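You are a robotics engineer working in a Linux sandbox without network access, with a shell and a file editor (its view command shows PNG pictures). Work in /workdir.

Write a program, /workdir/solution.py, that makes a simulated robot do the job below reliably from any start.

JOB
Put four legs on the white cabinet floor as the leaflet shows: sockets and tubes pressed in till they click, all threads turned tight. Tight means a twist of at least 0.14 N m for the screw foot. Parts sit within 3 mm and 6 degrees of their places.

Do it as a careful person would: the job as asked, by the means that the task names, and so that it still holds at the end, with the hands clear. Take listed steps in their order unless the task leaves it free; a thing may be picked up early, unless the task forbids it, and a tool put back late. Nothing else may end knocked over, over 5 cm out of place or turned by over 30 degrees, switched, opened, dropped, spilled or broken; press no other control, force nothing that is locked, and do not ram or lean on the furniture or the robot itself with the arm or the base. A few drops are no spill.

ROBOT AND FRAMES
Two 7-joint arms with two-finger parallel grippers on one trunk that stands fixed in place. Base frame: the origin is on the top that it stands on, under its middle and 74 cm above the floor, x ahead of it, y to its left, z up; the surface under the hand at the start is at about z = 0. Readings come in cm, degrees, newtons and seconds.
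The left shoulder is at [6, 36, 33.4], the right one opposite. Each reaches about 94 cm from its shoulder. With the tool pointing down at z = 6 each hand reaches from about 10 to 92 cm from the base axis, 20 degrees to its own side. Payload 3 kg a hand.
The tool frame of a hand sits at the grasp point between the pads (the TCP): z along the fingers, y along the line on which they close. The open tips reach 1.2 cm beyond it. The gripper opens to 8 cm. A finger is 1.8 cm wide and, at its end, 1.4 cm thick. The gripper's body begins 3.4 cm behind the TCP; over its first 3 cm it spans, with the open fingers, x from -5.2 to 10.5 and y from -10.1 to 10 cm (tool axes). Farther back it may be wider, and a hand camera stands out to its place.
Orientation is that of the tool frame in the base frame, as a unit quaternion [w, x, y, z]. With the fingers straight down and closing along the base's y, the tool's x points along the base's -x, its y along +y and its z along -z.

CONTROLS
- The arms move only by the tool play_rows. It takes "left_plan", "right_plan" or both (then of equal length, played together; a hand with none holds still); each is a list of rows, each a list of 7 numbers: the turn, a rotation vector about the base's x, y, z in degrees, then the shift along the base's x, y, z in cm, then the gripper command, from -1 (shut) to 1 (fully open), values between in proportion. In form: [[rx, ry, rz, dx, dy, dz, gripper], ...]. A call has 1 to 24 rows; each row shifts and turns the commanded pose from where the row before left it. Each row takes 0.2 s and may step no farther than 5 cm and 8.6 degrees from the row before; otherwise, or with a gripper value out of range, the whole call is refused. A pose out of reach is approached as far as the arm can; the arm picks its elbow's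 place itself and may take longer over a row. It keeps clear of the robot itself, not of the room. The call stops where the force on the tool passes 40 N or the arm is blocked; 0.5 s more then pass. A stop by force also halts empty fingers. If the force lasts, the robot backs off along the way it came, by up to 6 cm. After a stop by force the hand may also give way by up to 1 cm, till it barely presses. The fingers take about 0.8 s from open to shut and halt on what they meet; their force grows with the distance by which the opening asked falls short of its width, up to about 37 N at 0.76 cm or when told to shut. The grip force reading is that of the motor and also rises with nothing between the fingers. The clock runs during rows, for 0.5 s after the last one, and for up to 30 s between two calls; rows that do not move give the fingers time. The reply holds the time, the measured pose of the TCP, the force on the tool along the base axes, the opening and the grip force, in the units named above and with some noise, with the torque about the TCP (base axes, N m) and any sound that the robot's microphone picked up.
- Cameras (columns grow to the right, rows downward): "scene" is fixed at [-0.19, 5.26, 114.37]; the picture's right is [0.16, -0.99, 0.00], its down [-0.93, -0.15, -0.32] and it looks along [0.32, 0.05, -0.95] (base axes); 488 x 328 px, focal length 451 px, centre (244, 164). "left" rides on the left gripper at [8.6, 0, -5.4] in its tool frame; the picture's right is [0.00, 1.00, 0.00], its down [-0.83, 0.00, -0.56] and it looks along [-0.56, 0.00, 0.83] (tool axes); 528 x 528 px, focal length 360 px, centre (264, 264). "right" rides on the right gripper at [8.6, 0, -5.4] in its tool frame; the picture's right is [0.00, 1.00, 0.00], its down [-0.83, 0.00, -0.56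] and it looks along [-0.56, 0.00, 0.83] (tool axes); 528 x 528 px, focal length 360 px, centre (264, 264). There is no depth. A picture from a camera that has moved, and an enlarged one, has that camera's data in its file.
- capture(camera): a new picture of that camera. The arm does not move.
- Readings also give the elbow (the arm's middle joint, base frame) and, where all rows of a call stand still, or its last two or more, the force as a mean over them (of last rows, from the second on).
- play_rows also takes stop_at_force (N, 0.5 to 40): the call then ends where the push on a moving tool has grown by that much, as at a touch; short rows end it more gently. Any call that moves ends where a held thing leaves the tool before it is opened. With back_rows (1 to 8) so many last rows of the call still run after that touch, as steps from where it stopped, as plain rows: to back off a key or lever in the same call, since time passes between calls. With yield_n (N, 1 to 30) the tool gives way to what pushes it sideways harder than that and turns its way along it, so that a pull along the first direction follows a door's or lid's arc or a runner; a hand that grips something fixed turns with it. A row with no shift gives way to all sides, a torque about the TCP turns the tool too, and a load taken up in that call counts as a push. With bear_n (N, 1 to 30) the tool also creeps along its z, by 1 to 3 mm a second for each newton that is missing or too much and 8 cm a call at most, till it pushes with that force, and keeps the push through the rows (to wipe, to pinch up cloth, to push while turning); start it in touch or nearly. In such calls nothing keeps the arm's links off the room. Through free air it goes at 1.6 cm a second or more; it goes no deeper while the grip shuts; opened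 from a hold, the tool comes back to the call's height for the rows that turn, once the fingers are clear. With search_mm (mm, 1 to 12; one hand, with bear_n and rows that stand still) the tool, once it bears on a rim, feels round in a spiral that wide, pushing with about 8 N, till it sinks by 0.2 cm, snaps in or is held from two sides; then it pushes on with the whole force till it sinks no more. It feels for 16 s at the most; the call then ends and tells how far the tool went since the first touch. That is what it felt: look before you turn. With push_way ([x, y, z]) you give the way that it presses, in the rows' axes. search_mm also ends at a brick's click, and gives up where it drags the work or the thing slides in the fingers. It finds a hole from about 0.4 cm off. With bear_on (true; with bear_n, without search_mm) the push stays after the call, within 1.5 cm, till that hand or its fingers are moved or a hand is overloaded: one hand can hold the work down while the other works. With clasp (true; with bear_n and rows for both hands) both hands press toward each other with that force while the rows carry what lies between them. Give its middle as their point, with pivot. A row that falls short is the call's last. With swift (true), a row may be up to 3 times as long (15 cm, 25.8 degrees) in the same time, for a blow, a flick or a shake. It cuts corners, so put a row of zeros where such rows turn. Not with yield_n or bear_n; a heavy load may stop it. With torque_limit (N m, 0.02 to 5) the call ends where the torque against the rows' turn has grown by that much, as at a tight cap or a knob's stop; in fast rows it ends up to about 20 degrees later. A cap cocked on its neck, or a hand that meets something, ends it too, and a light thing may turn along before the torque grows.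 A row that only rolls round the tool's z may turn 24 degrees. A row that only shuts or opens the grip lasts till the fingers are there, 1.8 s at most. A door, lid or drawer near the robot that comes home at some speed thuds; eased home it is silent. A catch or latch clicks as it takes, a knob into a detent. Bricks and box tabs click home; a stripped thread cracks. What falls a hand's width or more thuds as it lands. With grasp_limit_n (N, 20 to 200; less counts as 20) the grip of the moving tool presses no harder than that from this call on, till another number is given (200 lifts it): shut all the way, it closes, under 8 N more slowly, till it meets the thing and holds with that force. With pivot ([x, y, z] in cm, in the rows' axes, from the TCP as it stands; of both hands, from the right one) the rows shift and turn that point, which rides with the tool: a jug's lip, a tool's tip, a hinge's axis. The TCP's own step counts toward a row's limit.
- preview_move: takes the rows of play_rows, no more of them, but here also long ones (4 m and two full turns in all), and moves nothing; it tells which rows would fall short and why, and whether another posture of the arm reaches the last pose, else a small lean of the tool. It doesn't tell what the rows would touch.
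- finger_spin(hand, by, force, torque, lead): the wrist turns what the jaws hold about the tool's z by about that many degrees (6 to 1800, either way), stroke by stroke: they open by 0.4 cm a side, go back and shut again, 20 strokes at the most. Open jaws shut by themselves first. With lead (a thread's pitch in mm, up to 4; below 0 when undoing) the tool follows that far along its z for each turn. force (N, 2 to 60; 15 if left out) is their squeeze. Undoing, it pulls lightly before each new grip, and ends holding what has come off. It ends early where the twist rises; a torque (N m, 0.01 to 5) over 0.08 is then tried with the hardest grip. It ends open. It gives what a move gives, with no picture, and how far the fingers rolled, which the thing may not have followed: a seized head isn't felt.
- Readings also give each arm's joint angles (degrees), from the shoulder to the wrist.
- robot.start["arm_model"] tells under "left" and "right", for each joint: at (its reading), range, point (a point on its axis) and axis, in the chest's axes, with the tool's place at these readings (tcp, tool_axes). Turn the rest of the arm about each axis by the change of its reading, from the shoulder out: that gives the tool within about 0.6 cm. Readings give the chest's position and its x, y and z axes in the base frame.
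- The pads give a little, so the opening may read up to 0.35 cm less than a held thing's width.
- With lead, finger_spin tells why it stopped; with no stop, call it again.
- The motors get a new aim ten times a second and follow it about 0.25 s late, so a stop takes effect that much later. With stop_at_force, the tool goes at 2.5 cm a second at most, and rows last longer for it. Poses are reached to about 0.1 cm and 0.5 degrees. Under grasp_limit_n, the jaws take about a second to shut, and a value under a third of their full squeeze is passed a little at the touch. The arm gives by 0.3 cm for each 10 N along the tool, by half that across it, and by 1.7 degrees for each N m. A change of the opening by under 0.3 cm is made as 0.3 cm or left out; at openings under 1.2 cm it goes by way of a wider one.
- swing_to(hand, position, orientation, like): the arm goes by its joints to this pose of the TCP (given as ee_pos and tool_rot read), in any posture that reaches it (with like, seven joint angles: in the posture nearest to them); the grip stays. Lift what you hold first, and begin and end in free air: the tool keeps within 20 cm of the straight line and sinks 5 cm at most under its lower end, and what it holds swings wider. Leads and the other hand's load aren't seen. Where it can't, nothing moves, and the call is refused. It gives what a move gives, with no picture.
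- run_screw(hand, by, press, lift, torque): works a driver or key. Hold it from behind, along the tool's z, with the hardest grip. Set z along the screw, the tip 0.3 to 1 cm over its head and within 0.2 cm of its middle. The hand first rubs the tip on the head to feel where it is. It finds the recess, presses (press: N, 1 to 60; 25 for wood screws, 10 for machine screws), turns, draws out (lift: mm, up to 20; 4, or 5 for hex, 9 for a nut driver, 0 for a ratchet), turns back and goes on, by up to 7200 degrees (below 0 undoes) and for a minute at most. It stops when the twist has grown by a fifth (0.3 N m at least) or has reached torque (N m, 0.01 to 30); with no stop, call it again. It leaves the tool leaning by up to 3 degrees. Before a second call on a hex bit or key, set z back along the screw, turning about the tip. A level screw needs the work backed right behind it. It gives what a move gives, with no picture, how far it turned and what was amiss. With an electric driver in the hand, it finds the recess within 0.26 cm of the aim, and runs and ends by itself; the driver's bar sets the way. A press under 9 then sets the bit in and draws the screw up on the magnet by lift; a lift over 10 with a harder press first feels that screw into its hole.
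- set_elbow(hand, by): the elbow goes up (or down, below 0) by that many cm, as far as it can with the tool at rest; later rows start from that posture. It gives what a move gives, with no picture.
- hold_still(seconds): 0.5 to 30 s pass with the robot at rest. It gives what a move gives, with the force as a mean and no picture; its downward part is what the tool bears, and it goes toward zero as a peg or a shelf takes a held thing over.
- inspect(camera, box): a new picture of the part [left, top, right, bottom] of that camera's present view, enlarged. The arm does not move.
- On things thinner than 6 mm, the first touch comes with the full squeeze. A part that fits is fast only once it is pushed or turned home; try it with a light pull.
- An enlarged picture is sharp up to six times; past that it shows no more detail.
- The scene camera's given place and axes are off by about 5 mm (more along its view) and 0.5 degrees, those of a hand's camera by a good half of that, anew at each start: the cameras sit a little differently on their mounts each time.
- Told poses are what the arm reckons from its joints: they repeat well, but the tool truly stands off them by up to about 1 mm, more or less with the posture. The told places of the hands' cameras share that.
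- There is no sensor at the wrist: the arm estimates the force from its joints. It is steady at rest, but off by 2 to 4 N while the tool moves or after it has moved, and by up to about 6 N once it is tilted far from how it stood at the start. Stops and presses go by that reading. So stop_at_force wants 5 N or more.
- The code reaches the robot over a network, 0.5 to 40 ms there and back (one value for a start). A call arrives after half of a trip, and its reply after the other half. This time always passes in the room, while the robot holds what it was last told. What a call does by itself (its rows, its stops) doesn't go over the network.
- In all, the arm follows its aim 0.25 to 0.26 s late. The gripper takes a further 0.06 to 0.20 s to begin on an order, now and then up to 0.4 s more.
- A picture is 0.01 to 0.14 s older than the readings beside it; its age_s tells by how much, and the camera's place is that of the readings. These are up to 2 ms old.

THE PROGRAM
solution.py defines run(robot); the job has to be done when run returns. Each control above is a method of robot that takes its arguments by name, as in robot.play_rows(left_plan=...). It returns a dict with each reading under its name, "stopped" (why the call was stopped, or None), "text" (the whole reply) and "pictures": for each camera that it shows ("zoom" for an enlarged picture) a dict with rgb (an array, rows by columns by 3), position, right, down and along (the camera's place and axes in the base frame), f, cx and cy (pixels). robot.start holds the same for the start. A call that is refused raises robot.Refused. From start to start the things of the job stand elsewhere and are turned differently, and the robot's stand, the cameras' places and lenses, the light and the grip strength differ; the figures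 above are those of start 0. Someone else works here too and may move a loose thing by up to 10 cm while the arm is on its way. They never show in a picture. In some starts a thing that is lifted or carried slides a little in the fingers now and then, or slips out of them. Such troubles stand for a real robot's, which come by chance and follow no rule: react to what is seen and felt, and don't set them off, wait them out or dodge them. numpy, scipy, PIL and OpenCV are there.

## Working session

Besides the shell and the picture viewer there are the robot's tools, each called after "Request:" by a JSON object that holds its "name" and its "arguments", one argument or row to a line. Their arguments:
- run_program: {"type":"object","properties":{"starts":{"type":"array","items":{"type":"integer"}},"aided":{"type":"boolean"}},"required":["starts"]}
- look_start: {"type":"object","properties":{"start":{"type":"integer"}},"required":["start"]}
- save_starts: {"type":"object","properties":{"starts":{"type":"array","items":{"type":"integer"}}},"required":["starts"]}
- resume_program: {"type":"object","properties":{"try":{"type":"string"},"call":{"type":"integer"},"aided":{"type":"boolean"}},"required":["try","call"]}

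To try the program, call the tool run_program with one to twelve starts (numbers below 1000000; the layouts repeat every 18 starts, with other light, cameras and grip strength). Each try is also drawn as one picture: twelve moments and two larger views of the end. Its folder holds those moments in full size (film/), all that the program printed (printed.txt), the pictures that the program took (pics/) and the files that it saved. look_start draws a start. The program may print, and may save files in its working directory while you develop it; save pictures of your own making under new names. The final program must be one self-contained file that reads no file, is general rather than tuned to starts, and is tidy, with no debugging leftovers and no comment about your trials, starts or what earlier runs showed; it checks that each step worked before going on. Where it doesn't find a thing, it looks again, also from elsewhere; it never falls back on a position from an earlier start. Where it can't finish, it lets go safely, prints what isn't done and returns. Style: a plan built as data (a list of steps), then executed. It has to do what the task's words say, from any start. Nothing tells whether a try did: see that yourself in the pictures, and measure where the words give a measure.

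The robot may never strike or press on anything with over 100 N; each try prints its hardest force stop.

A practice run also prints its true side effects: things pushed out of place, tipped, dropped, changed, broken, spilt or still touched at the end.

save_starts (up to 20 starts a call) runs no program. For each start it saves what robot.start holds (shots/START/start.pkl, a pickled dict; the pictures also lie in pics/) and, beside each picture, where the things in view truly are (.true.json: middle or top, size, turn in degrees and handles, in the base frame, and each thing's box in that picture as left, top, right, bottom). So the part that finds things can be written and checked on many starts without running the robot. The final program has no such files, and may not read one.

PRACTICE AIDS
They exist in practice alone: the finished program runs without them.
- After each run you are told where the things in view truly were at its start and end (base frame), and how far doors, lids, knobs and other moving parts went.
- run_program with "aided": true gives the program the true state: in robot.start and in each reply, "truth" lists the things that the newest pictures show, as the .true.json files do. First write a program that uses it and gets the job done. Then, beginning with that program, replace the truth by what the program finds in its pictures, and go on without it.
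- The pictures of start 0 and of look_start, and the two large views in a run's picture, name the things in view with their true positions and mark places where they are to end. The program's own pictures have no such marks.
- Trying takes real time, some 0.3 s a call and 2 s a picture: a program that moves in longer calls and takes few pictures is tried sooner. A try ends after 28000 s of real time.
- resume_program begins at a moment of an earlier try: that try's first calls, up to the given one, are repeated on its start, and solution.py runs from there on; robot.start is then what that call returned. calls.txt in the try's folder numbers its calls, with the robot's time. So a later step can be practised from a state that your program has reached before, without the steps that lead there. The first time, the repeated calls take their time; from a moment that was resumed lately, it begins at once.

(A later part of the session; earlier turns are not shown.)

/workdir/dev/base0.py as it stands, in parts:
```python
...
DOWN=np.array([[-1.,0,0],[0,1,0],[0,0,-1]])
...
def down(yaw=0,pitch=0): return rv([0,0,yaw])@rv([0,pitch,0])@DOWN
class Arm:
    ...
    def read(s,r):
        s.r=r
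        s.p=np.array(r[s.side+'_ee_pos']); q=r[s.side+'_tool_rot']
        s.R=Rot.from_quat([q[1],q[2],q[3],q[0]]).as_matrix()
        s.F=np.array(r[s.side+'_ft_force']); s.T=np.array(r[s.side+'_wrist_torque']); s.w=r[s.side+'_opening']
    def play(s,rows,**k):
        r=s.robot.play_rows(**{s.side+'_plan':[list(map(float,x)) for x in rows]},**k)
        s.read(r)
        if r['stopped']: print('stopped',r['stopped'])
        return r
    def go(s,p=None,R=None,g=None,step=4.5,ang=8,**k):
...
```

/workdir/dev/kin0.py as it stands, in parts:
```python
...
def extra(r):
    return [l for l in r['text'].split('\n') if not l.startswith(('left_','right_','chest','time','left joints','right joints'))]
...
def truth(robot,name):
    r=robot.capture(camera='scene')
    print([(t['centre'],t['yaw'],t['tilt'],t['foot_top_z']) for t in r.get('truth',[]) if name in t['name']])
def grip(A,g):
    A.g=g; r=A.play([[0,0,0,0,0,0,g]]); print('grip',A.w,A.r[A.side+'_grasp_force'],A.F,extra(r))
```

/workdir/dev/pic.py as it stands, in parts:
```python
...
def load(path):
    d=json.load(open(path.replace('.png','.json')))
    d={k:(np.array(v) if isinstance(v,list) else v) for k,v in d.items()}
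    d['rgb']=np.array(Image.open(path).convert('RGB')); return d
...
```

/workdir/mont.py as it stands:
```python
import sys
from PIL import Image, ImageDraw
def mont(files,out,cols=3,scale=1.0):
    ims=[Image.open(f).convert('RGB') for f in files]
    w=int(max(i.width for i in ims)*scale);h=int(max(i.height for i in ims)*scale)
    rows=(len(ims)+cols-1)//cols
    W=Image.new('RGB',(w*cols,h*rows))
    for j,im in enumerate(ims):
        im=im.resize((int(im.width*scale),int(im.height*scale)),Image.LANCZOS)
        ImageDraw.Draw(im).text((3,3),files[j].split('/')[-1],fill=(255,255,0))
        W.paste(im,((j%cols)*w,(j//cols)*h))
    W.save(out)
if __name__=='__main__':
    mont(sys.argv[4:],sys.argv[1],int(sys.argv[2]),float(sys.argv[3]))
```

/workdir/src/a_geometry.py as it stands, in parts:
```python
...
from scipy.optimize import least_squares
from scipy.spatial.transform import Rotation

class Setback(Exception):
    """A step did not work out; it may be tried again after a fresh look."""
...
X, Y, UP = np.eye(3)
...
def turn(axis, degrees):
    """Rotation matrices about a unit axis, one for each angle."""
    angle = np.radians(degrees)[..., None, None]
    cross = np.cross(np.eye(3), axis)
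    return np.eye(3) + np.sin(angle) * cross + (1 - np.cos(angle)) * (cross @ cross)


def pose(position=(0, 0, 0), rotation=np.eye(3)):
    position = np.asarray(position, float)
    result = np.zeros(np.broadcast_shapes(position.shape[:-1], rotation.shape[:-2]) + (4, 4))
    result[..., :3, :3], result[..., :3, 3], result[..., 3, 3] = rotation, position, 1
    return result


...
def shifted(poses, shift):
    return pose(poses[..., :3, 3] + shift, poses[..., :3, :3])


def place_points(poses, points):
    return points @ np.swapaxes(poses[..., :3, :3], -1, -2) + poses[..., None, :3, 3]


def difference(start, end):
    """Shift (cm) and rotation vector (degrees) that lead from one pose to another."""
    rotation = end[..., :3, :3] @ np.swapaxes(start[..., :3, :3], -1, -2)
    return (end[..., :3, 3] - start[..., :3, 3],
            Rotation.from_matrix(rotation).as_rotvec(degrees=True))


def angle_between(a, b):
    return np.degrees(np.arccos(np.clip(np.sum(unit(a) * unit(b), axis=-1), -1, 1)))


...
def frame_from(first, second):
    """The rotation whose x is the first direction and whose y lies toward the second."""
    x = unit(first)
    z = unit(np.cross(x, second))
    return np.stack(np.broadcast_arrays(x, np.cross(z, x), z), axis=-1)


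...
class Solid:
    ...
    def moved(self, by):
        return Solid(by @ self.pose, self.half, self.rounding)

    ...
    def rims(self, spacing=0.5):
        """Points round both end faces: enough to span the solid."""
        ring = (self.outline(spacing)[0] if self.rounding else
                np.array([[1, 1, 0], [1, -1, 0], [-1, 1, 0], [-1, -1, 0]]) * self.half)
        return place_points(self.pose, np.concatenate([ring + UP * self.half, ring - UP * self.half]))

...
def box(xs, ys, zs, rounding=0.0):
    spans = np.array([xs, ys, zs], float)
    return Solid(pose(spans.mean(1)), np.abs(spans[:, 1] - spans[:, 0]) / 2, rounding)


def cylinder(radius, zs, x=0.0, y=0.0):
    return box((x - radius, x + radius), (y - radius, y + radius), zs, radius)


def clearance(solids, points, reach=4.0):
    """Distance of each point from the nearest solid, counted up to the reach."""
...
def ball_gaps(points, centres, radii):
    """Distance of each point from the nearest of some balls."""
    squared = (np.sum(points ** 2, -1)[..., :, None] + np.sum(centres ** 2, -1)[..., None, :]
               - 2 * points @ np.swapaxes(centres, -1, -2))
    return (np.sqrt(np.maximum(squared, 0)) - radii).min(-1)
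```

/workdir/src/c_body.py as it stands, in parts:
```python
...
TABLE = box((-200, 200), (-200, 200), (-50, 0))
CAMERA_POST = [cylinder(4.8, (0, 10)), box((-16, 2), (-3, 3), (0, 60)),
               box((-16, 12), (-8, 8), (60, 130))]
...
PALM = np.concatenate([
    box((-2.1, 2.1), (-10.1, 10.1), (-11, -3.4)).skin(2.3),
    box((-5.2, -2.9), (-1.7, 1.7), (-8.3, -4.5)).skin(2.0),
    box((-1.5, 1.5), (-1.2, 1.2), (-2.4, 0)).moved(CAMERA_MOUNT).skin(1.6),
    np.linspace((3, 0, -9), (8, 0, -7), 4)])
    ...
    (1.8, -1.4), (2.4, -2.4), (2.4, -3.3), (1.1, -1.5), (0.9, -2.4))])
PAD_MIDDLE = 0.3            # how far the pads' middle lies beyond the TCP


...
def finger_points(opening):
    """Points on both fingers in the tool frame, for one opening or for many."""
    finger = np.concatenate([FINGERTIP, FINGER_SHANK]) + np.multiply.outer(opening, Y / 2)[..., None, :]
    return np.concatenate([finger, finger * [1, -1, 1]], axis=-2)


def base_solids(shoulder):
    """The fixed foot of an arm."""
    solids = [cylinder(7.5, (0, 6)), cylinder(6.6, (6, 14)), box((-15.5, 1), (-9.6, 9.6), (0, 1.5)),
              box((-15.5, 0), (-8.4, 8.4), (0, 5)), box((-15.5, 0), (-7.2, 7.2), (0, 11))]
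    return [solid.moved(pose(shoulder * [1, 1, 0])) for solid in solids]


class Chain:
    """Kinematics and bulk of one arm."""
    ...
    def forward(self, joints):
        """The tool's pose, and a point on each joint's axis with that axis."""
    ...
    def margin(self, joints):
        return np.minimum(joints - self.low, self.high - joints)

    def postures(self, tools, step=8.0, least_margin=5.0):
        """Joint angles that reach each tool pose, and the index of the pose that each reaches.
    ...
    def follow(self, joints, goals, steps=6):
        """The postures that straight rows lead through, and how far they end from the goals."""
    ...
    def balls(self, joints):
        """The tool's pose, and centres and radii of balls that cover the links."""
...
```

Request:
{"name": "resume_program", "arguments": {
  "try": "015_start6",
  "call": 88,
  "aided": true
}}

```text
start 6: the program ran to its end; ended at 277 s after 12 calls; force stops 0; side effects: none; picture: runs/016_start6/film.png
truly, at the start (base frame, cm): leg socket middle [28.0, 31.5, 3.8], turned -90.0 degrees; leg socket middle [28.0, 42.0, 3.8], turned -90.0 degrees; leg socket middle [27.5, -37.1, 2.8], turned 36.0 degrees; leg socket middle [27.6, -23.3, 3.5], turned 115.0 degrees; leg tube middle [38.0, 31.5, 5.6], turned -90.0 degrees; leg tube middle [25.2, 48.8, 3.2], turned 95.0 degrees; leg tube middle [38.0, -17.5, 5.6], turned -90.0 degrees; leg tube middle [43.8, -34.0, 3.2], turned -116.0 degrees; screw foot middle [46.7, 31.5, 3.8], turned -90.0 degrees; screw foot middle [40.0, 58.4, 2.3], turned -56.0 degrees; screw foot middle [43.7, -20.1, 3.8], turned 0.0 degrees; screw foot middle [50.8, -28.7, 3.8], turned 113.0 degrees; leg leaflet middle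 [65.5, 2.2, 13.3], turned -89.0 degrees; cabinet floor middle [33.7, 7.0, 2.4], turned -90.0 degrees; leg kit board middle [35.5, 7.0, 1.8], turned -90.0 degrees
truly, at the end (base frame, cm): leg socket middle [41.2, -4.5, 4.3], turned -90.0 degrees; leg socket middle [28.0, 42.0, 3.8], turned -90.0 degrees; leg socket middle [27.5, -37.1, 2.8], turned 36.0 degrees; leg socket middle [27.6, -23.3, 3.5], turned 115.0 degrees; leg tube middle [38.0, 31.5, 5.6], turned -90.0 degrees; leg tube middle [25.3, 48.7, 3.2], turned -60.0 degrees; leg tube middle [41.2, -4.5, 8.3], turned -91.0 degrees; screw foot middle [46.7, 31.5, 3.8], turned -90.0 degrees; screw foot middle [40.0, 58.4, 2.3], turned -56.0 degrees; screw foot middle [41.2, -4.5, 11.7], turned 0.0 degrees; cabinet floor middle [33.7, 7.0, 2.4], turned -90.0 degrees; leg kit board middle [35.5, 7.0, 1.8], turned -90.0 degrees; leg leaflet middle [65.5, 2.2, 13.3], turned -89.0 degrees
spin 0.2 [41.29 -4.43 13.47] F [ 1.7  1.1 -0.4] T [-0.16  0.25 -0.18] w 6.55 ['fingers rolled: 1.0', 'strokes: 2', 'stopped: the twist at the wrist rose to the torque asked for']
[('foot', [41.2, -4.5, 11.7], 3.0, [9.5, 14.0])]
spin 0.2 [41.24 -4.52 13.47] F [ 2.2  1.7 -1. ] T [-0.34  0.23 -0.21] w 6.5 ['fingers rolled: 2.0', 'strokes: 2', 'stopped: the twist at the wrist rose to the torque asked for']
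[('foot', [41.2, -4.5, 11.7], 2.0, [9.5, 14.0])]
spin 0.3 [41.25 -4.47 13.46] F [ 1.8  0.5 -0.1] T [-0.03  0.33 -0.25] w 6.5 ['fingers rolled: 2.0', 'strokes: 2', 'stopped: the twist at the wrist rose to the torque asked for']
[('foot', [41.2, -4.5, 11.7], 1.0, [9.5, 14.0])]
spin 0.45 [41.2  -4.44 13.45] F [ 0.6  1.6 -1. ] T [-0.02  0.14 -0.17] w 6.57 ['fingers rolled: 2.0', 'strokes: 2', 'stopped: the twist at the wrist rose to the torque asked for']
[('foot', [41.2, -4.5, 11.7], 1.0, [9.5, 14.0])]
spin 0.7 [41.33 -4.43 13.44] F [ 0.6  1.3 -1.8] T [-0.26  0.17 -0.23] w 6.59 ['fingers rolled: 2.0', 'strokes: 2', 'stopped: the twist at the wrist rose to the torque asked for']
[('foot', [41.2, -4.5, 11.7], 4.0, [9.5, 14.0])]
spin 1 [41.25 -4.51 13.5 ] F [ 0.7  2.  -0.5] T [-0.26  0.21 -0.1 ] w 6.61 ['fingers rolled: 240.0', 'strokes: 2']
[('foot', [41.2, -4.5, 11.7], 0.0, [9.5, 14.0])]
```

```bash
cd /workdir && cat dev/base0.py dev/kin0.py > solution.py && cat >> solution.py <<'E'
def rep(A,r,tag):
    print(tag,np.round(A.p,2),'F',A.F,'T',A.T,'w',A.w,extra(r))
def tr(robot):
    r=robot.capture(camera='right')
    return [(t['name'][-4:],t['centre'][2],t['yaw']) for t in r.get('truth',[]) if abs(t['centre'][0]-41.2)+abs(t['centre'][1]+4.5)<1]
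def yaw(L): return round(float(np.degrees(Rot.from_matrix(L.R@DOWN.T).as_rotvec())[2]),1)
def run(robot):
    L=Arm(robot,'right'); L.g=0.6
    r=robot.finger_spin(hand='right',by=300,lead=3,force=15); L.read(r); rep(L,r,'spin'); print(yaw(L),tr(robot))
    L.go(L.p,down(40)); grip(L,-1); print(yaw(L),L.T[2],tr(robot))
    for d in (10,10,10,10,5,5,3,3,3,3,3,3,3,3,3):
        r=L.play([[0,0,-d,0,0,-0.3*d/360,-1]]); print(yaw(L),L.T[2],L.F,L.w,tr(robot),extra(r))
    grip(L,0.7); print(yaw(L),L.T[2],tr(robot))
E
```

```text
(no output)
```

Request:
{"name": "resume_program", "arguments": {
  "try": "015_start6",
  "call": 86,
  "aided": true
}}

```text
start 6: the program ran to its end; ended at 204 s after 37 calls; force stops 0; side effects: none; picture: runs/017_start6/film.png
truly, at the start (base frame, cm): leg socket middle [28.0, 31.5, 3.8], turned -90.0 degrees; leg socket middle [28.0, 42.0, 3.8], turned -90.0 degrees; leg socket middle [27.5, -37.1, 2.8], turned 36.0 degrees; leg socket middle [27.6, -23.3, 3.5], turned 115.0 degrees; leg tube middle [38.0, 31.5, 5.6], turned -90.0 degrees; leg tube middle [25.2, 48.8, 3.2], turned 95.0 degrees; leg tube middle [38.0, -17.5, 5.6], turned -90.0 degrees; leg tube middle [43.8, -34.0, 3.2], turned -116.0 degrees; screw foot middle [46.7, 31.5, 3.8], turned -90.0 degrees; screw foot middle [40.0, 58.4, 2.3], turned -56.0 degrees; screw foot middle [43.7, -20.1, 3.8], turned 0.0 degrees; screw foot middle [50.8, -28.7, 3.8], turned 113.0 degrees; leg leaflet middle [65.5, 2.2, 13.3], turned -89.0 degrees; cabinet floor middle [33.7, 7.0, 2.4], turned -90.0 degrees; leg kit board middle [35.5, 7.0, 1.8], turned -90.0 degrees
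truly, at the end (base frame, cm): leg socket middle [41.2, -4.5, 4.3], turned -90.0 degrees; leg socket middle [28.0, 42.0, 3.8], turned -90.0 degrees; leg socket middle [27.5, -37.1, 2.8], turned 36.0 degrees; leg socket middle [27.6, -23.3, 3.5], turned 115.0 degrees; leg tube middle [38.0, 31.5, 5.6], turned -90.0 degrees; leg tube middle [25.3, 48.7, 3.2], turned -60.0 degrees; leg tube middle [41.2, -4.5, 8.3], turned -90.0 degrees; leg tube middle [43.7, -34.2, 3.2], turned -97.0 degrees; screw foot middle [46.7, 31.5, 3.8], turned -90.0 degrees; screw foot middle [40.0, 58.4, 2.3], turned -56.0 degrees; screw foot middle [41.2, -4.5, 11.7], turned 0.0 degrees; screw foot middle [50.8, -28.7, 3.8], turned 113.0 degrees; cabinet floor middle [33.7, 7.0, 2.4], turned -90.0 degrees; leg kit board middle [35.5, 7.0, 1.8], turned -90.0 degrees; leg leaflet middle [65.5, 2.2, 13.3], turned -89.0 degrees
spin [41.22 -4.53 13.75] F [-0.2  1.5 -1.1] T [-0.27  0.08 -0.36] w 6.54 ['fingers rolled: 300.0', 'strokes: 3']
60.1 [('cket', 4.3, -90.0), ('tube', 8.3, -90.0), ('foot', 11.8, 60.0)]
grip 5.07 40.6 [ 0.4  1.8 -1.9] []
40.1 -0.15 [('cket', 4.3, -90.0), ('tube', 8.3, -90.0), ('foot', 11.8, 60.0)]
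30.2 -0.15 [ 1.9  1.7 -0.3] 5.07 [('cket', 4.3, -90.0), ('tube', 8.3, -90.0), ('foot', 11.8, 50.0)] []
20.1 -0.17 [ 1.   2.4 -0.7] 5.07 [('cket', 4.3, -90.0), ('tube', 8.3, -90.0), ('foot', 11.8, 40.0)] []
10.1 -0.13 [ 1.   3.6 -1.5] 5.07 [('cket', 4.3, -90.0), ('tube', 8.3, -90.0), ('foot', 11.8, 30.0)] []
0.3 -0.09 [ 3.   0.7 -1.2] 5.07 [('cket', 4.3, -90.0), ('tube', 8.3, -90.0), ('foot', 11.7, 20.0)] []
-4.6 -0.04 [ 0.8  1.8 -0.6] 5.07 [('cket', 4.3, -90.0), ('tube', 8.3, -90.0), ('foot', 11.7, 15.0)] []
-9.5 -0.12 [ 1.1  3.1 -0.5] 5.07 [('cket', 4.3, -90.0), ('tube', 8.3, -90.0), ('foot', 11.7, 10.0)] []
-12.5 -0.05 [ 1.2  1.6 -0.3] 5.07 [('cket', 4.3, -90.0), ('tube', 8.3, -90.0), ('foot', 11.7, 7.0)] []
-15.3 0.01 [ 2.3  1.6 -0.6] 5.07 [('cket', 4.3, -90.0), ('tube', 8.3, -90.0), ('foot', 11.7, 4.0)] []
-18.2 0.03 [ 1.9  1.3 -1.7] 5.07 [('cket', 4.3, -90.0), ('tube', 8.3, -90.0), ('foot', 11.7, 1.0)] []
-19.7 0.88 [ 2.2  1.9 -2. ] 5.07 [('cket', 4.3, -90.0), ('tube', 8.3, -90.0), ('foot', 11.7, 0.0)] []
-22.8 1.02 [-0.5  0.3 -0.2] 5.09 [('cket', 4.3, -90.0), ('tube', 8.3, -90.0), ('foot', 11.7, 0.0)] []
-26.0 0.89 [-0.8 -1.3  0.7] 5.07 [('cket', 4.3, -90.0), ('tube', 8.3, -90.0), ('foot', 11.7, 0.0)] []
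-29.5 0.56 [ 0.3  0.9 -1.2] 5.05 [('cket', 4.3, -90.0), ('tube', 8.3, -90.0), ('foot', 11.7, 0.0)] []
-32.3 0.69 [ 1.1  0.7 -0.4] 5.04 [('cket', 4.3, -90.0), ('tube', 8.3, -90.0), ('foot', 11.7, 0.0)] []
-34.8 1.03 [ 2.2  0.3 -0.7] 5.04 [('cket', 4.3, -90.0), ('tube', 8.3, -90.0), ('foot', 11.7, 0.0)] []
grip 6.82 0.0 [ 0.5  1.3 -0.7] []
-36.8 -0.23 [('cket', 4.3, -90.0), ('tube', 8.3, -90.0), ('foot', 11.7, 0.0)]
```

```bash
cd /workdir && cat > src/b_kit.py <<'E'


# --------------------------------------------------------------------------------------------
# The kit
# --------------------------------------------------------------------------------------------

@dataclass(eq=False)
class Kind:
    """The shape of a part. Its origin is its middle; z points up once it is fitted."""
    name: str
    solids: list
    mouths: list = field(default_factory=list)      # (radius, z) of rims round its hollows
    ribs: list = field(default_factory=list)        # in the fingers' way, but hard to see
    grips: list = field(default_factory=list)       # (width, z) where the pads may hold it
    rests: tuple = ()       # tilts about its x at which it lies still on a flat top
    spins: tuple = tuple(range(0, 360, 15))         # turns about its z that fit its place
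    seat: float = 0.0       # height of its middle over the floor's top when it is home
    entry: float = 0.0      # it meets the mouth of its place this far above home
    loose: float = 0.0      # and slides in without force until this far above home

    def __post_init__(self):
        self.points = np.concatenate([solid.rims(1.0) for solid in self.solids])


def socket_rib(angle):
    slope = pose((2.2, 0, 0), turn(Y, 50.0))
    return box((-1.1, 1.1), (-0.15, 0.15), (-0.4, 0.4)).moved(pose(rotation=turn(UP, angle)) @ slope)


SOCKET = Kind('socket',
              [box((-4.1, 4.1), (-2.6, 2.6), (-1.07, -0.57), 0.8), cylinder(1.95, (-0.57, 2.07)),
               cylinder(0.46, (-2.07, -1.07), x=3.2), cylinder(0.46, (-2.07, -1.07), x=-3.2)],
              mouths=[(1.53, 1.92)], ribs=[socket_rib(a) for a in (25.0, -25.0, 155.0, -155.0)],
              grips=[(3.9, 0.9), (3.9, 1.5), (3.9, 2.0)], rests=(0, 25, 104, 180), spins=(0, 180),
              seat=1.07, entry=1.0, loose=0.12)
TUBE = Kind('tube', [cylinder(1.7, (-1.9, 4.1)), cylinder(1.5, (-4.1, -1.9))],
            mouths=[(1.05, 4.1)], grips=[(3.4, z) for z in (-0.8, 0.4, 1.6, 2.8)],
            rests=(0, 90, 180), seat=5.0, entry=2.25, loose=0.12)
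FOOT = Kind('foot', [cylinder(2.55, (0.7, 2.3)), cylinder(1.0, (-2.3, 0.7))],
            mouths=[(2.0, 2.3)], grips=[(5.1, 1.5), (2.0, -0.5), (2.0, -1.3)],
            rests=(0, 64, 90, 180), seat=8.42, entry=3.0, loose=1.2)
KINDS = (SOCKET, TUBE, FOOT)
THREAD_PITCH = 0.3
TIGHTENING_TORQUE = 0.35    # N m: over the 0.14 asked for by more than the reading's doubt

LEAFLET = Kind('leaflet', [
    box((-0.1, 0.1), (-21, 21), (-28.2, 0)).moved(pose((0, 0, 26.5), turn(Y, lean)))
    for lean in (20.0, -20.0)])

# The floor's frame has its origin in the middle of its top face.
FLOOR_HEIGHT = 3.3
LEG_PLACES = np.array([(x, y, 0.0) for x in (-7.5, 7.5) for y in (-11.5, 11.5)])
HOLES = np.concatenate([LEG_PLACES - 3.2 * X, LEG_PLACES + 3.2 * X])
HOLE_RADIUS = 0.48
FLOOR = box((-13.2, 13.2), (-16.5, 16.5), (-1.8, 0))
BOARD = box((-14.7, 18.3), (-43, 43), (-3.3, -1.8))
HOLDERS = [box((x - length / 2, x + length / 2), (y - width / 2, y + width / 2), (-1.8, top))
           for x, length, width, top in ((-5.7, 9, 4.2, -0.5), (4.3, 4.6, 4.6, -0.6), (13, 4.2, 4.2, 0.2))
           for y in (-35, -24.5, 24.5, 35)]
BRACKETS = [box((x * 10.2, x * 14.2), (y * 13.5, y * 17.5), (-1.8, -0.7))
            for x in (-1, 1) for y in (-1, 1)]


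@dataclass(eq=False)
class Part:
    kind: Kind
    pose: np.ndarray
    fitted: bool = False    # it stands in its place on the floor

    @property
    def middle(self):
        return self.pose[:3, 3]

    def solids(self):
        return [solid.moved(self.pose) for solid in self.kind.solids + self.kind.ribs]
E
python mont.py pics/m1.png 4 0.8 $(for i in 2 5 7 8 13 14 20 27 31 45 49 67; do echo shots/$i/pics/000_scene.png; done); python - <<'E'
import pickle
s=pickle.load(open('/workdir/shots/0/start.pkl','rb'))
print(s['arm_model']['left']['range'], s['arm_model']['right']['range'], s['pictures']['left'].keys())
E
```

```text
[[-164.0, 164.0], [-99.0, 99.0], [-164.0, 164.0], [6.0, 174.0], [-164.0, 164.0], [-33.0, 179.0], [-209.0, 119.0]] [[-164.0, 164.0], [-99.0, 99.0], [-164.0, 164.0], [6.0, 174.0], [-164.0, 164.0], [-33.0, 179.0], [-209.0, 119.0]] dict_keys(['position', 'right', 'down', 'along', 'f', 'cx', 'cy', 'age_s', 'rgb'])
```

View /workdir/pics/m1.png

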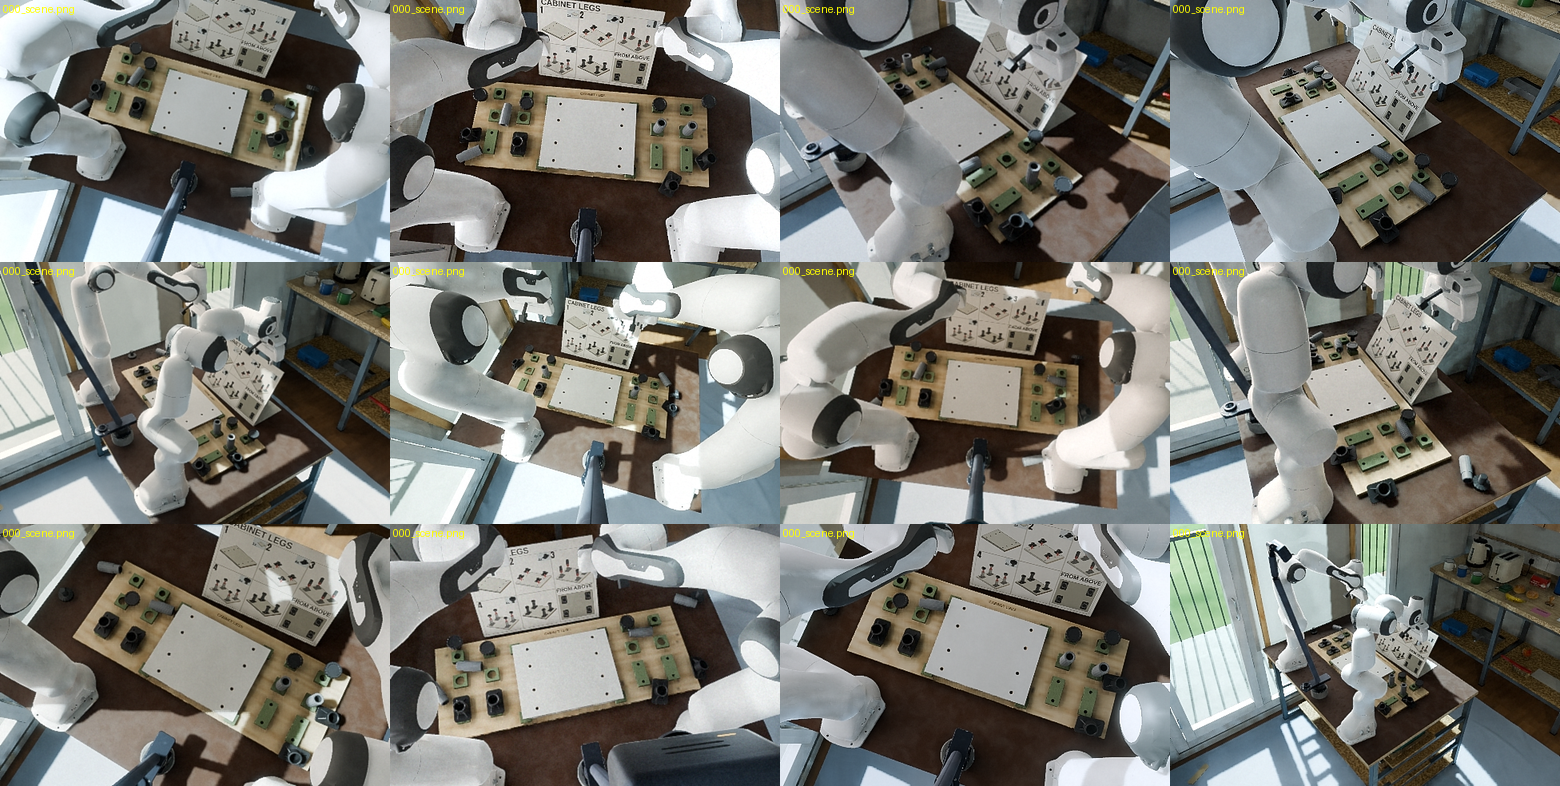

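```bash
cd /workdir && cat > src/d_arm.py <<'E'


class Arm:
    """One arm with its hand and camera: its latest readings and its plain moves."""

    def __init__(self, robot, name):
        self.robot, self.name = robot, name
        self.chain = Chain(robot.start['arm_model'][name], np.array(robot.start['chest position']))
        self.base = base_solids(self.chain.shoulder)
        self.camera_error = np.eye(4)
        self.grip = 1.0
        self.load = None        # the part in the fingers
        self.hold = None        # its pose in the tool frame
        self.sounds = []
        self.read(robot.start)

    def read(self, reply):
        w, x, y, z = reply[self.name + '_tool_rot']
        self.tool = pose(reply[self.name + '_ee_pos'], Rotation.from_quat([x, y, z, w]).as_matrix())
        self.joints = np.array(reply[self.name + '_joint angles'])
        self.force = np.array(reply[self.name + '_ft_force'])
        self.opening = reply[self.name + '_opening']
        self.sounds += [line for line in reply.get('text', '').splitlines() if line.startswith('heard')]
        if self.load:
            self.load.pose = self.tool @ self.hold
        return reply

    def call(self, control, **arguments):
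        try:
            return self.read(getattr(self.robot, control)(**arguments))
        except self.robot.Refused as refusal:
            raise Setback(f'the {self.name} arm refused to move: {refusal}') from None

    def play(self, steps, **options):
        """Play rows of a turn and a shift each; tell why they stopped, if they did."""
        rows = [[*map(float, step), float(self.grip)] for step in steps]
        for first in range(0, len(rows), 24):
            options[self.name + '_plan'] = rows[first:first + 24]
            stopped = self.call('play_rows', **options)['stopped']
            if stopped:
                return stopped
        return None

    def move(self, goal, pace=2.0, **options):
        """Go straight to a pose, by so many cm a row."""
        shift, rotation = difference(self.tool, goal)
        count = int(max(np.linalg.norm(shift) / pace, np.linalg.norm(rotation) / 6)) + 1
        return self.play([np.concatenate([rotation, shift]) / count] * count, **options)

    def is_at(self, goal, within=0.4):
        shift, rotation = difference(self.tool, goal)
        return np.linalg.norm(shift) < within and np.linalg.norm(rotation) < 8 * within

    def settle_at(self, goal, within=0.04):
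        """Work off what friction in the joints has left of a move."""
        for _ in range(3):
            if self.is_at(goal, within) or self.move(goal):
                break

    def open_to(self, width):
        self.grip = np.clip(width / 4 - 1, -1, 1)
        self.play(np.zeros((1, 6)))

    def swing(self, joints):
        goal = self.chain.forward(joints)[0]
        x, y, z, w = Rotation.from_matrix(goal[:3, :3]).as_quat().tolist()
        stopped = self.call('swing_to', hand=self.name, position=goal[:3, 3].tolist(),
                            orientation=[w, x, y, z], like=joints.tolist())['stopped']
        if not self.is_at(goal, 1.5):
            raise Setback(f'the {self.name} arm was stopped on its way: {stopped}')

    def hand_points(self):
        """Points on the hand and on its load, in the tool frame."""
        load = [place_points(self.hold, self.load.kind.points)] if self.load else []
        return np.concatenate([PALM, finger_points(self.opening), *load])

    def bulk(self):
        """Centres and radii of balls that cover the links and the hand as they stand."""
        tool, centres, radii = self.chain.balls(self.joints)
        return (np.concatenate([centres, place_points(tool, HAND_BALLS[:, :3])]),
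                np.concatenate([radii, HAND_BALLS[:, 3]]))


# --------------------------------------------------------------------------------------------
# Moving without touching anything
# --------------------------------------------------------------------------------------------

BOUNDS = [box((-200, 200), (88, 200), (0, 200)), box((-200, 200), (-200, -88), (0, 200)),
          box((100, 200), (-200, 200), (0, 200)), box((-200, -38), (-200, 200), (0, 200))]
LINK_MARGIN = 1.0
TRAVEL_MARGIN = 2.0


class Workspace:
    """All that stands on the table, and the ways through it."""

    def __init__(self, robot):
        self.arms = [Arm(robot, name) for name in ('left', 'right')]
        self.floor = None       # the floor's pose, once it has been found
        self.furniture = []     # floor, board, holders and leaflet
        self.parts = []
        self.random = np.random.default_rng(0)

    def other(self, arm):
        return self.arms[arm is self.arms[0]]

    def things(self, but=None):
        loads = [but] + [arm.load for arm in self.arms]
        return self.furniture + [solid for part in self.parts if part not in loads
                                 for solid in part.solids()]

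    def obstacles(self, but=None):
        bases = [solid for arm in self.arms for solid in arm.base]
        return [TABLE, *BOUNDS, *CAMERA_POST, *bases, *self.things(but)]

    def body_room(self, arm, joints):
        """Room between the links and all else, and between the hand and the robot."""
        tool, centres, radii = arm.chain.balls(joints)
        hand = place_points(tool, HAND_OUTLINE)
        moving, sizes = centres[..., Chain.UPPER_ARM.start:, :], radii[Chain.UPPER_ARM.start:]
        wrist, trunk = Chain.WRIST, slice(0, Chain.UPPER_ARM.stop)
        other_arm = self.other(arm).bulk()
        gaps = [clearance(self.obstacles(), moving, reach=10) - sizes,
                ball_gaps(moving, *other_arm) - sizes - 2,
                ball_gaps(hand, *other_arm) - 2,
                ball_gaps(hand, centres[..., :Chain.FOREARM.stop, :], radii[:Chain.FOREARM.stop]),
                ball_gaps(centres[..., wrist, :], centres[..., trunk, :], radii[trunk]) - radii[wrist]]
        return np.min([gap.min(-1) for gap in gaps], axis=0)

    def travel_room(self, arm, joints):
        """How far each posture is from being too tight to swing through."""
        hand = place_points(arm.chain.forward(joints)[0], arm.hand_points())
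        return np.minimum(clearance(self.obstacles(), hand).min(-1) - TRAVEL_MARGIN,
                          self.body_room(arm, joints) - LINK_MARGIN)

    @staticmethod
    def strain(arm, joints):
        """A cost for postures near a joint's end, stretched out or with a low elbow."""
        tight = np.maximum(0, 1 - arm.chain.margin(joints) / 25)
        elbow_height = arm.chain.forward(joints)[1][..., 3, 2]
        return (3 * np.sum(tight ** 2, -1) + np.maximum(0, 55 - joints[..., 3]) / 12
                + np.maximum(0, 50 - elbow_height) / 25)

    def best_posture(self, arm, tools, costs=0.0, onward=()):
        """The cheapest way to reach one of the tool poses and to go straight on from there.

        Each entry of `onward` holds, for each tool pose, a pose to go to from it. The answer
        is the cost, the index of the pose, and the postures at it and at each onward pose.
        """
        if not len(tools):
            return None
        joints, which = arm.chain.postures(tools, step=8.0 if len(tools) < 30 else 16.0)
        away = np.abs(joints - arm.joints)
        total = (np.broadcast_to(costs, len(tools))[which] + self.strain(arm, joints)
                 + (away.max(1) + away.mean(1)) / 250)
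        order = np.argsort(total)[:640]
        for batch in np.split(order, [40, 160]):
            if len(batch):
                batch = batch[self.body_room(arm, joints[batch]) > LINK_MARGIN][:40]
            if not len(batch):
                continue
            stops, cost, room = [joints[batch]], total[batch], self.body_room(arm, joints[batch])
            for goals in onward:
                path, miss = arm.chain.follow(stops[0], goals[which[batch]])
                fine = (miss < 0.1) & (arm.chain.margin(path).min((1, 2)) > 4)
                room = np.minimum(room, np.where(fine, self.body_room(arm, path[:, 1::2]).min(1), -1))
                cost = cost + (self.strain(arm, path).max(1) / 2
                               + np.abs(path[:, -1] - stops[0]).max(1) / 60)
                stops.append(path[:, -1])
            cost = np.where(room > LINK_MARGIN, cost + np.maximum(0, 3 - room) / 2, np.inf)
            best = np.argmin(cost)
            if np.isfinite(cost[best]):
                return cost[best], which[batch[best]], [stop[best] for stop in stops]
        return None

    def route(self, arm, goal):
        """Postures that lead to the goal: the shortest free path through some drawn at random."""
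        chain, ends = arm.chain, np.array([arm.joints, goal])
        least = min(0, self.travel_room(arm, ends).min() - 0.2)
        tools = chain.forward(ends)[0]
        raised = [chain.follow(ends, shifted(tools, height * UP))[0][:, -1] for height in (6, 14, 26)]
        anchors = np.concatenate([ends, *raised])
        for count, spread in ((60, 20), (150, 40), (300, 70)):
            pairs = anchors[self.random.integers(len(anchors), size=(2, count))]
            share = self.random.random((count, 1))
            noise = self.random.normal(size=(count, 7)) * self.random.random((count, 1)) * spread
            nodes = np.concatenate([anchors[2:], pairs[0] * share + pairs[1] * (1 - share) + noise])
            nodes = np.clip(nodes, chain.low + 6, chain.high - 6)
            nodes = np.concatenate([ends, nodes[self.travel_room(arm, nodes) > 0.5]])
            places = chain.forward(nodes)[0][:, :3, 3]
            lengths = cdist(nodes, nodes) + 2 * cdist(places, places) + 25
            free = set()
            for _ in range(2 * count):
                distance, before = dijkstra(lengths, indices=0, return_predecessors=True)
                if np.isinf(distance[1]):
                    break
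                path = [1]
                while path[0]:
                    path.insert(0, before[path[0]])
                for a, b in set(zip(path, path[1:])) - free:
                    steps = int(np.abs(nodes[a] - nodes[b]).max() / 2) + 3
                    if self.travel_room(arm, np.linspace(nodes[a], nodes[b], steps)).min() < least:
                        lengths[a, b] = lengths[b, a] = 0
                        break
                    free.add((a, b))
                else:
                    return nodes[path[1:]]
        raise Setback(f'no free way was found for the {arm.name} arm')

    def travel(self, arm, goal):
        """Swing to a posture, in hops that bulge too little for the arm to seek its own way."""
        for posture in self.route(arm, goal):
            while True:
                line = np.linspace(arm.joints, posture, 25)
                places = arm.chain.forward(line)[0][:, :3, 3]
                reach = next((end for end in range(24, 1, -1) if is_direct(places[:end + 1])), 1)
                arm.swing(line[reach])
                if arm.load and arm.opening < EMPTY_OPENING:
                    raise Setback(f'the {arm.load.kind.name} slipped out of the fingers')
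                if reach == 24:
                    break

    def park(self, arm):
        """Hold the hand high up at the arm's own side."""
        posture = np.array([25 * arm.chain.side, -5, 0, 85, 0, 80, 0], float)
        if np.abs(arm.joints - posture).max() > 10:
            self.travel(arm, posture)


def is_direct(places):
    chord = np.linspace(places[0], places[-1], len(places))
    return (np.linalg.norm(places - chord, axis=1).max() < 12
            and places[:, 2].min() > min(places[0, 2], places[-1, 2]) - 3)
E
python - <<'E'
import re
p='/workdir/src/c_body.py'; s=open(p).read()
s=s.replace("""PAD_MIDDLE = 0.3            # how far the pads' middle lies beyond the TCP
""","""HAND_OUTLINE = np.concatenate([PALM[::3], np.linspace((0, -5.4, 1), (0, 5.4, 1), 5)])
HAND_BALLS = np.array([(0, y, -7, 4.2) for y in np.linspace(-7.5, 7.5, 5)]
                      + [(0, y, -1, 2.6) for y in np.linspace(-4.5, 4.5, 4)]
                      + [(-3.5, 0, -6.4, 3), (5, 0, -8, 2.5), (9.2, 0, -6.6, 2.5)])
PAD_MIDDLE = 0.3            # how far the pads' middle lies beyond the TCP
EMPTY_OPENING = 1.4         # no part is as thin as this
""")
open(p,'w').write(s)
p='/workdir/src/a_geometry.py'; s=open(p).read()
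s=s.replace("from scipy.spatial.transform import Rotation","from scipy.sparse.csgraph import dijkstra\nfrom scipy.spatial.distance import cdist\nfrom scipy.spatial.transform import Rotation")
open(p,'w').write(s)
E
cat > build.py <<'E'
import sys,glob
def lib(): return ''.join(open(f).read() for f in sorted(glob.glob('/workdir/src/*.py')))
if __name__=='__main__':
    open('/workdir/solution.py','w').write(lib()+''.join('\n\n'+open(f).read() for f in sys.argv[1:]))
E
cat > dev/fake.py <<'E'
# kinematic stand-in for the robot, to test planning offline
import pickle, json
class Fake:
    class Refused(Exception): pass
    def __init__(s,n):
        s.start=pickle.load(open(f'/workdir/shots/{n}/start.pkl','rb')); s.state=dict(s.start); s.state['stopped']=None; s.state['text']=''
        s.ch={k:Chain(s.start['arm_model'][k],np.array(s.start['chest position'])) for k in('left','right')}; s.t=0; s.n=0
    def set(s,h,q):
        T=s.ch[h].forward(np.array(q))[0]; x,y,z,w=Rotation.from_matrix(T[:3,:3]).as_quat()
        s.state.update({h+'_ee_pos':T[:3,3],h+'_tool_rot':[w,x,y,z],h+'_joint angles':q}); return s.state
    def swing_to(s,hand,position,orientation,like):
        s.t+=1+np.abs(np.array(like)-s.state[hand+'_joint angles']).max()/43; s.n+=1
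        return s.set(hand,like)
    def play_rows(s,left_plan=None,right_plan=None,**k):
        h='left' if left_plan else 'right'; rows=np.array(left_plan or right_plan); q=np.array(s.state[h+'_joint angles'])
        T=s.ch[h].forward(q)[0]; d=rows.sum(0); G=pose(T[:3,3]+d[3:6],Rotation.from_rotvec(d[:3],degrees=True).as_matrix()@T[:3,:3])
        s.state[h+'_opening']=4+4*rows[-1,6]; s.t+=.5+.2*len(rows)
        return s.set(h,s.ch[h].follow(q[None],G[None],10)[0][0,-1])
E
cat > t_park.py <<'E'
import build,time; exec(build.lib()); exec(open('dev/fake.py').read())
r=Fake(0); w=Workspace(r)
for a in w.arms:
    q=np.array([25 * a.chain.side, -5, 0, 85, 0, 80, 0.]); T,P,A=a.chain.forward(q); print(np.round(T,1),np.round(P,0), w.body_room(a,a.joints[None]), w.travel_room(a,a.joints[None]))
    t=time.time(); w.park(a); print(time.time()-t,r.t,r.n)
E
python t_park.py
```

```text
[[-0.9  0.4  0.3 57.9]
 [ 0.4  0.9 -0.1 11.8]
 [-0.3  0.  -0.9 64. ]
 [ 0.   0.   0.   1. ]] [[ 6. 36. 33.]
 [ 6. 36. 33.]
 [ 4. 37. 65.]
 [11. 34. 66.]
 [44. 18. 80.]
 [44. 18. 80.]
 [55. 13. 73.]] [3.7] [2.]
0.04145979881286621 2.269767441860465 1
[[ -0.9   0.4   0.3  57.9]
 [  0.4   0.9  -0.1 -60.2]
 [ -0.3  -0.   -0.9  64. ]
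 [  0.    0.    0.    1. ]] [[  6. -36.  33.]
 [  6. -36.  33.]
 [  4. -35.  65.]
 [ 11. -38.  66.]
 [ 44. -54.  80.]
 [ 44. -54.  80.]
 [ 55. -59.  73.]] [2.64265419] [1.64265419]
0.03158760070800781 4.511627906976743 2
```

```bash
cd /workdir && python - <<'E'
p='/workdir/src/d_arm.py'; s=open(p).read()
s=s.replace("posture = np.array([25 * arm.chain.side, -5, 0, 85, 0, 80, 0], float)\n        if np.abs(arm.joints - posture).max() > 10:\n            self.travel(arm, posture)","if np.abs(arm.joints - PARKED).max() > 10:\n            self.travel(arm, PARKED)")
s=s.replace("TRAVEL_MARGIN = 2.0\n","TRAVEL_MARGIN = 2.0\nPARKED = np.array([-30.0, -8, 0, 105, 0, 70, 0])\n")
s=s.replace('''    def park(self, arm):''','''    def aim_camera(self, arm, eyes, target, costs=0.0, rolls=np.arange(0.0, 360, 30)):
        """Bring the hand's camera to one of some places, looking at the target."""
        upright = frame_from(target - eyes, X + 0.1 * Y)[:, None, :, [1, 2, 0]]
        tools = pose(eyes[:, None], upright @ turn(UP, rolls)) @ np.linalg.inv(CAMERA_MOUNT)
        costs = np.repeat(np.broadcast_to(costs, len(eyes)), len(rolls))
        tools = tools.reshape(-1, 4, 4)
        free = clearance(self.obstacles(), place_points(tools, arm.hand_points())).min(1) > 3
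        found = self.best_posture(arm, tools[free], costs[free])
        if not found:
            raise Setback(f'the {arm.name} camera cannot be brought to look at {np.round(target)}')
        self.travel(arm, found[2][0])

    def park(self, arm):''')
open(p,'w').write(s)
E
cat > dev/collect.py <<'E'
import pickle, time
def truth_pose(t):
    return pose(t['centre'])
def run(robot):
    w=Workspace(robot); log=[]; truth={}
    def note(r):
        for t in r.get('truth',[]): truth[(t['name'],round(t['centre'][0]/3),round(t['centre'][1]/3))]=t
    note(robot.start)
    def snap(arm,tag,**k):
        arm.call('hold_still',seconds=0.5)
        r=robot.capture(camera=arm.name); note(r)
        p=dict(r['pictures'][arm.name]); p['rgb']=cv2.imencode('.png',np.asarray(p['rgb']))[1]
        log.append(dict(tag=tag,arm=arm.name,picture=p,truth=r.get('truth'),joints=[a.joints for a in w.arms],tools=[a.tool for a in w.arms],openings=[a.opening for a in w.arms],**k))
    w.furniture=[box((-5,50),(-80,80),(0,12)).moved(pose((20,0,0))),box((48,80),(-38,44),(0,28))]
    t0=time.time()
    for arm in w.arms:
        arm.move(shifted(arm.tool,UP*max(0,42-arm.tool[2,3])),4.5)
    for arm in w.arms[::-1]:
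        if arm is w.arms[1]: w.park(arm)
    for arm in w.arms:
        s=arm.chain.side
        for x,y in ((52,20),(56,54),(26,56),(22,16),(38,36)):
            try:
                w.aim_camera(arm,np.array([[x,y*s,50.]]),np.array([x,y*s,0.])); snap(arm,'survey')
            except Setback as e: print('survey',x,y,e)
        w.park(arm)
    fl=[t for t in truth.values() if 'floor' in t['name']][0]; lf=[t for t in truth.values() if 'leaflet' in t['name']][0]
    w.floor=pose([fl['centre'][0],fl['centre'][1],3.3])
    w.furniture=[s.moved(w.floor) for s in [FLOOR,BOARD]+HOLDERS+BRACKETS]+[s.moved(pose([*lf['centre'][:2],0],turn(UP,lf['yaw']+90.))) for s in LEAFLET.solids]
    parts=[t for t in truth.values() if t['name'].split()[-1] in('socket','tube','foot')]
    parts=[t for i,t in enumerate(parts) if all(np.linalg.norm(np.subtract(t['centre'],u['centre']))>2 for u in parts[:i])]
    w.furniture+=[cylinder(4.5,(0,t['foot_top_z'][1]),*t['centre'][:2]) for t in parts]
    print(len(parts),'parts',time.time()-t0)
    for arm in w.arms:
        c=w.floor[:3,3]
        for off,rolls in (((-4,0,30),np.array([60.,90,120,240,270,300])),((-12,8*arm.chain.side,28),np.array([0.,30,330,150,180,210]))):
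            try: w.aim_camera(arm,(c+off)[None],c,rolls=rolls); snap(arm,'floor')
            except Setback as e: print('floor',e)
        for t in sorted(parts,key=lambda t:t['centre'][0]):
            c=np.array(t['centre'])
            if np.sign(c[1]-w.floor[1,3])!=arm.chain.side: continue
            az,el=(g.ravel() for g in np.meshgrid(np.arange(0.,360,30),[52.,70]))
            dirs=np.stack([np.cos(np.radians(az))*np.cos(np.radians(el)),np.sin(np.radians(az))*np.cos(np.radians(el)),np.sin(np.radians(el))],1)
            dirs=dirs[clearance([s for a in w.arms for s in a.base]+w.furniture[:20]+CAMERA_POST,c+dirs[:,None]*np.linspace(5,24,8)[:,None]).min(1)>2.5]
            for k in range(2):
                try: w.aim_camera(arm,c+24*dirs,c); snap(arm,'close',at=c)
                except Setback as e: print('close',c,e); break
                d=-np.array(log[-1]['picture']['along']); dirs=dirs[angle_between(dirs,d)>42]
        w.park(arm)
    print('done',time.time()-t0,len(log))
    st={k:v for k,v in robot.start.items() if k!='pictures'}
    pickle.dump(dict(start=st,log=log),open('data.pkl','wb'))
E
cat > t_col.py <<'E'
import build,time,sys; exec(build.lib()); exec(open('dev/fake.py').read()); exec(open('dev/collect.py').read().replace("'data.pkl'","'/tmp/d.pkl'"))
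n=int(sys.argv[1]); r=Fake(n)
tr=[t for c in('scene','left','right') for t in json.load(open(f'shots/{n}/pics/000_{c}.true.json'))['things']]
def cap(camera):
    T=r.ch[camera].forward(np.array(r.state[camera+'_joint angles']))[0]@CAMERA_MOUNT
    print(camera,np.round(r.state[camera+'_joint angles']),np.round(T[:3,3]),round(r.t),r.n)
    return dict(pictures={camera:dict(rgb=np.zeros((4,4,3),np.uint8),along=T[:3,2])},truth=tr)
r.capture=cap; r.hold_still=lambda seconds:r.state
run(r)
E
python t_col.py 2
```

```text
left [  5.  16.   9.  85.   9. 111.  21.] [52. 20. 50.] 6 2
left [-23.  28.  -2.  67.   8. 119.  13.] [56. 54. 50.] 8 3
left [-52. -20.  -0. 127.   7. 106.  13.] [26. 56. 50.] 10 4
left [-18. -42.  36. 136.  31. 114.  13.] [22. 16. 50.] 12 5
left [-39. -26.  15. 133.  28. 100.  37.] [38. 36. 50.] 13 6
right [-19.  12.  31.  93.  14. 104.  37.] [ 52. -20.  50.] 17 8
right [-31.  23.   4.  75.  14. 112.  29.] [ 56. -54.  50.] 19 9
right [-52. -19.   3. 126.   4. 107.   5.] [ 26. -56.  50.] 21 10
right [-27. -52.  35. 141.  39. 118.  21.] [ 22. -16.  50.] 23 11
right [-52. -36.  21. 139.  37.  99.  45.] [ 38. -36.  50.] 24 12
12 parts 0.5710768699645996
left [ 28.  -8.  17. 139.  25.  67.  37.] [25.  2. 33.] 30 15
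left [ 46. -23.  19. 153.   2.  58.  13.] [17. 10. 31.] 31 16
left [  8.  22. -18. 141. -18.  86. -27.] [31. 49. 21.] 33 17
left [-21.   8. -44. 147.  10.  81. -11.] [17. 58. 24.] 35 18
left [-10.  15. -18. 148.  33.  89.   5.] [30. 39. 23.] 37 19
left [ 21.   8.   7. 140.   1.  86.   5.] [30. 22. 26.] 38 20
left [-11.  28. -10. 121.   4.  99.  21.] [40. 44. 23.] 40 21
left [-37.  25. -28. 135.  32.  97.   5.] [26. 59. 23.] 42 22
left [-20.   8.  -2. 142.  33.  79.  21.] [39. 38. 26.] 43 23
left [ 10.  15.  18. 131. -12.  83.  53.] [35. 16. 22.] 45 24
left [ 33.   7.   0. 135. -16.  70.  53.] [34. 14. 23.] 47 25
left [ -8.  24.   4. 115.  22.  91.  21.] [49. 31. 26.] 50 27
left [-20.  32.  10. 102.  14.  97.  21.] [53. 38. 26.] 51 28
left [-29.  18.  -7. 137.  51.  82. -11.] [39. 47. 23.] 53 29
right [  5. -12.  42. 142.  40.  61.  45.] [25.  2. 33.] 58 32
right [-47.  27. 120. 143. -34.  70.  37.] [17. -6. 31.] 62 34
right [-12.  48.  64. 145. -18.  87.  21.] [ 15. -15.  21.] 65 35
close [  2.1 -22.6   1.7] no free way was found for the right arm
right [-51.  41.  52. 127. -36. 105. -11.] [ 40. -44.  21.] 68 37
right [-78.  21.  33. 136.   0.  86. -27.] [ 25. -59.  21.] 69 38
right [-59.  19.  48. 138.  -0.  85. -27.] [ 34. -43.  23.] 71 39
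right [-43.  19.  76. 143. -28.  89. -11.] [ 33. -27.  26.] 73 40
right [-27.  10.  67. 144. -39.  79.   5.] [ 34. -24.  26.] 74 41
right [-35.  43.  47. 106. -22. 103. -27.] [ 51. -38.  22.] 77 43
right [-63.  38.  77. 128. -29.  77. -43.] [ 49. -35.  23.] 79 44
right [-31.  17.  71. 136. -48.  74. -59.] [ 49. -18.  26.] 82 46
right [-43.  34.  53. 113. -42.  87. -43.] [ 57. -44.  24.] 86 48
right [-83.  29.  60. 128.  -4.  64. -27.] [ 42. -53.  21.] 88 49
done 11.156800985336304 37
```

```bash
cd /workdir && python build.py dev/collect.py
```

```text
(no output)
```

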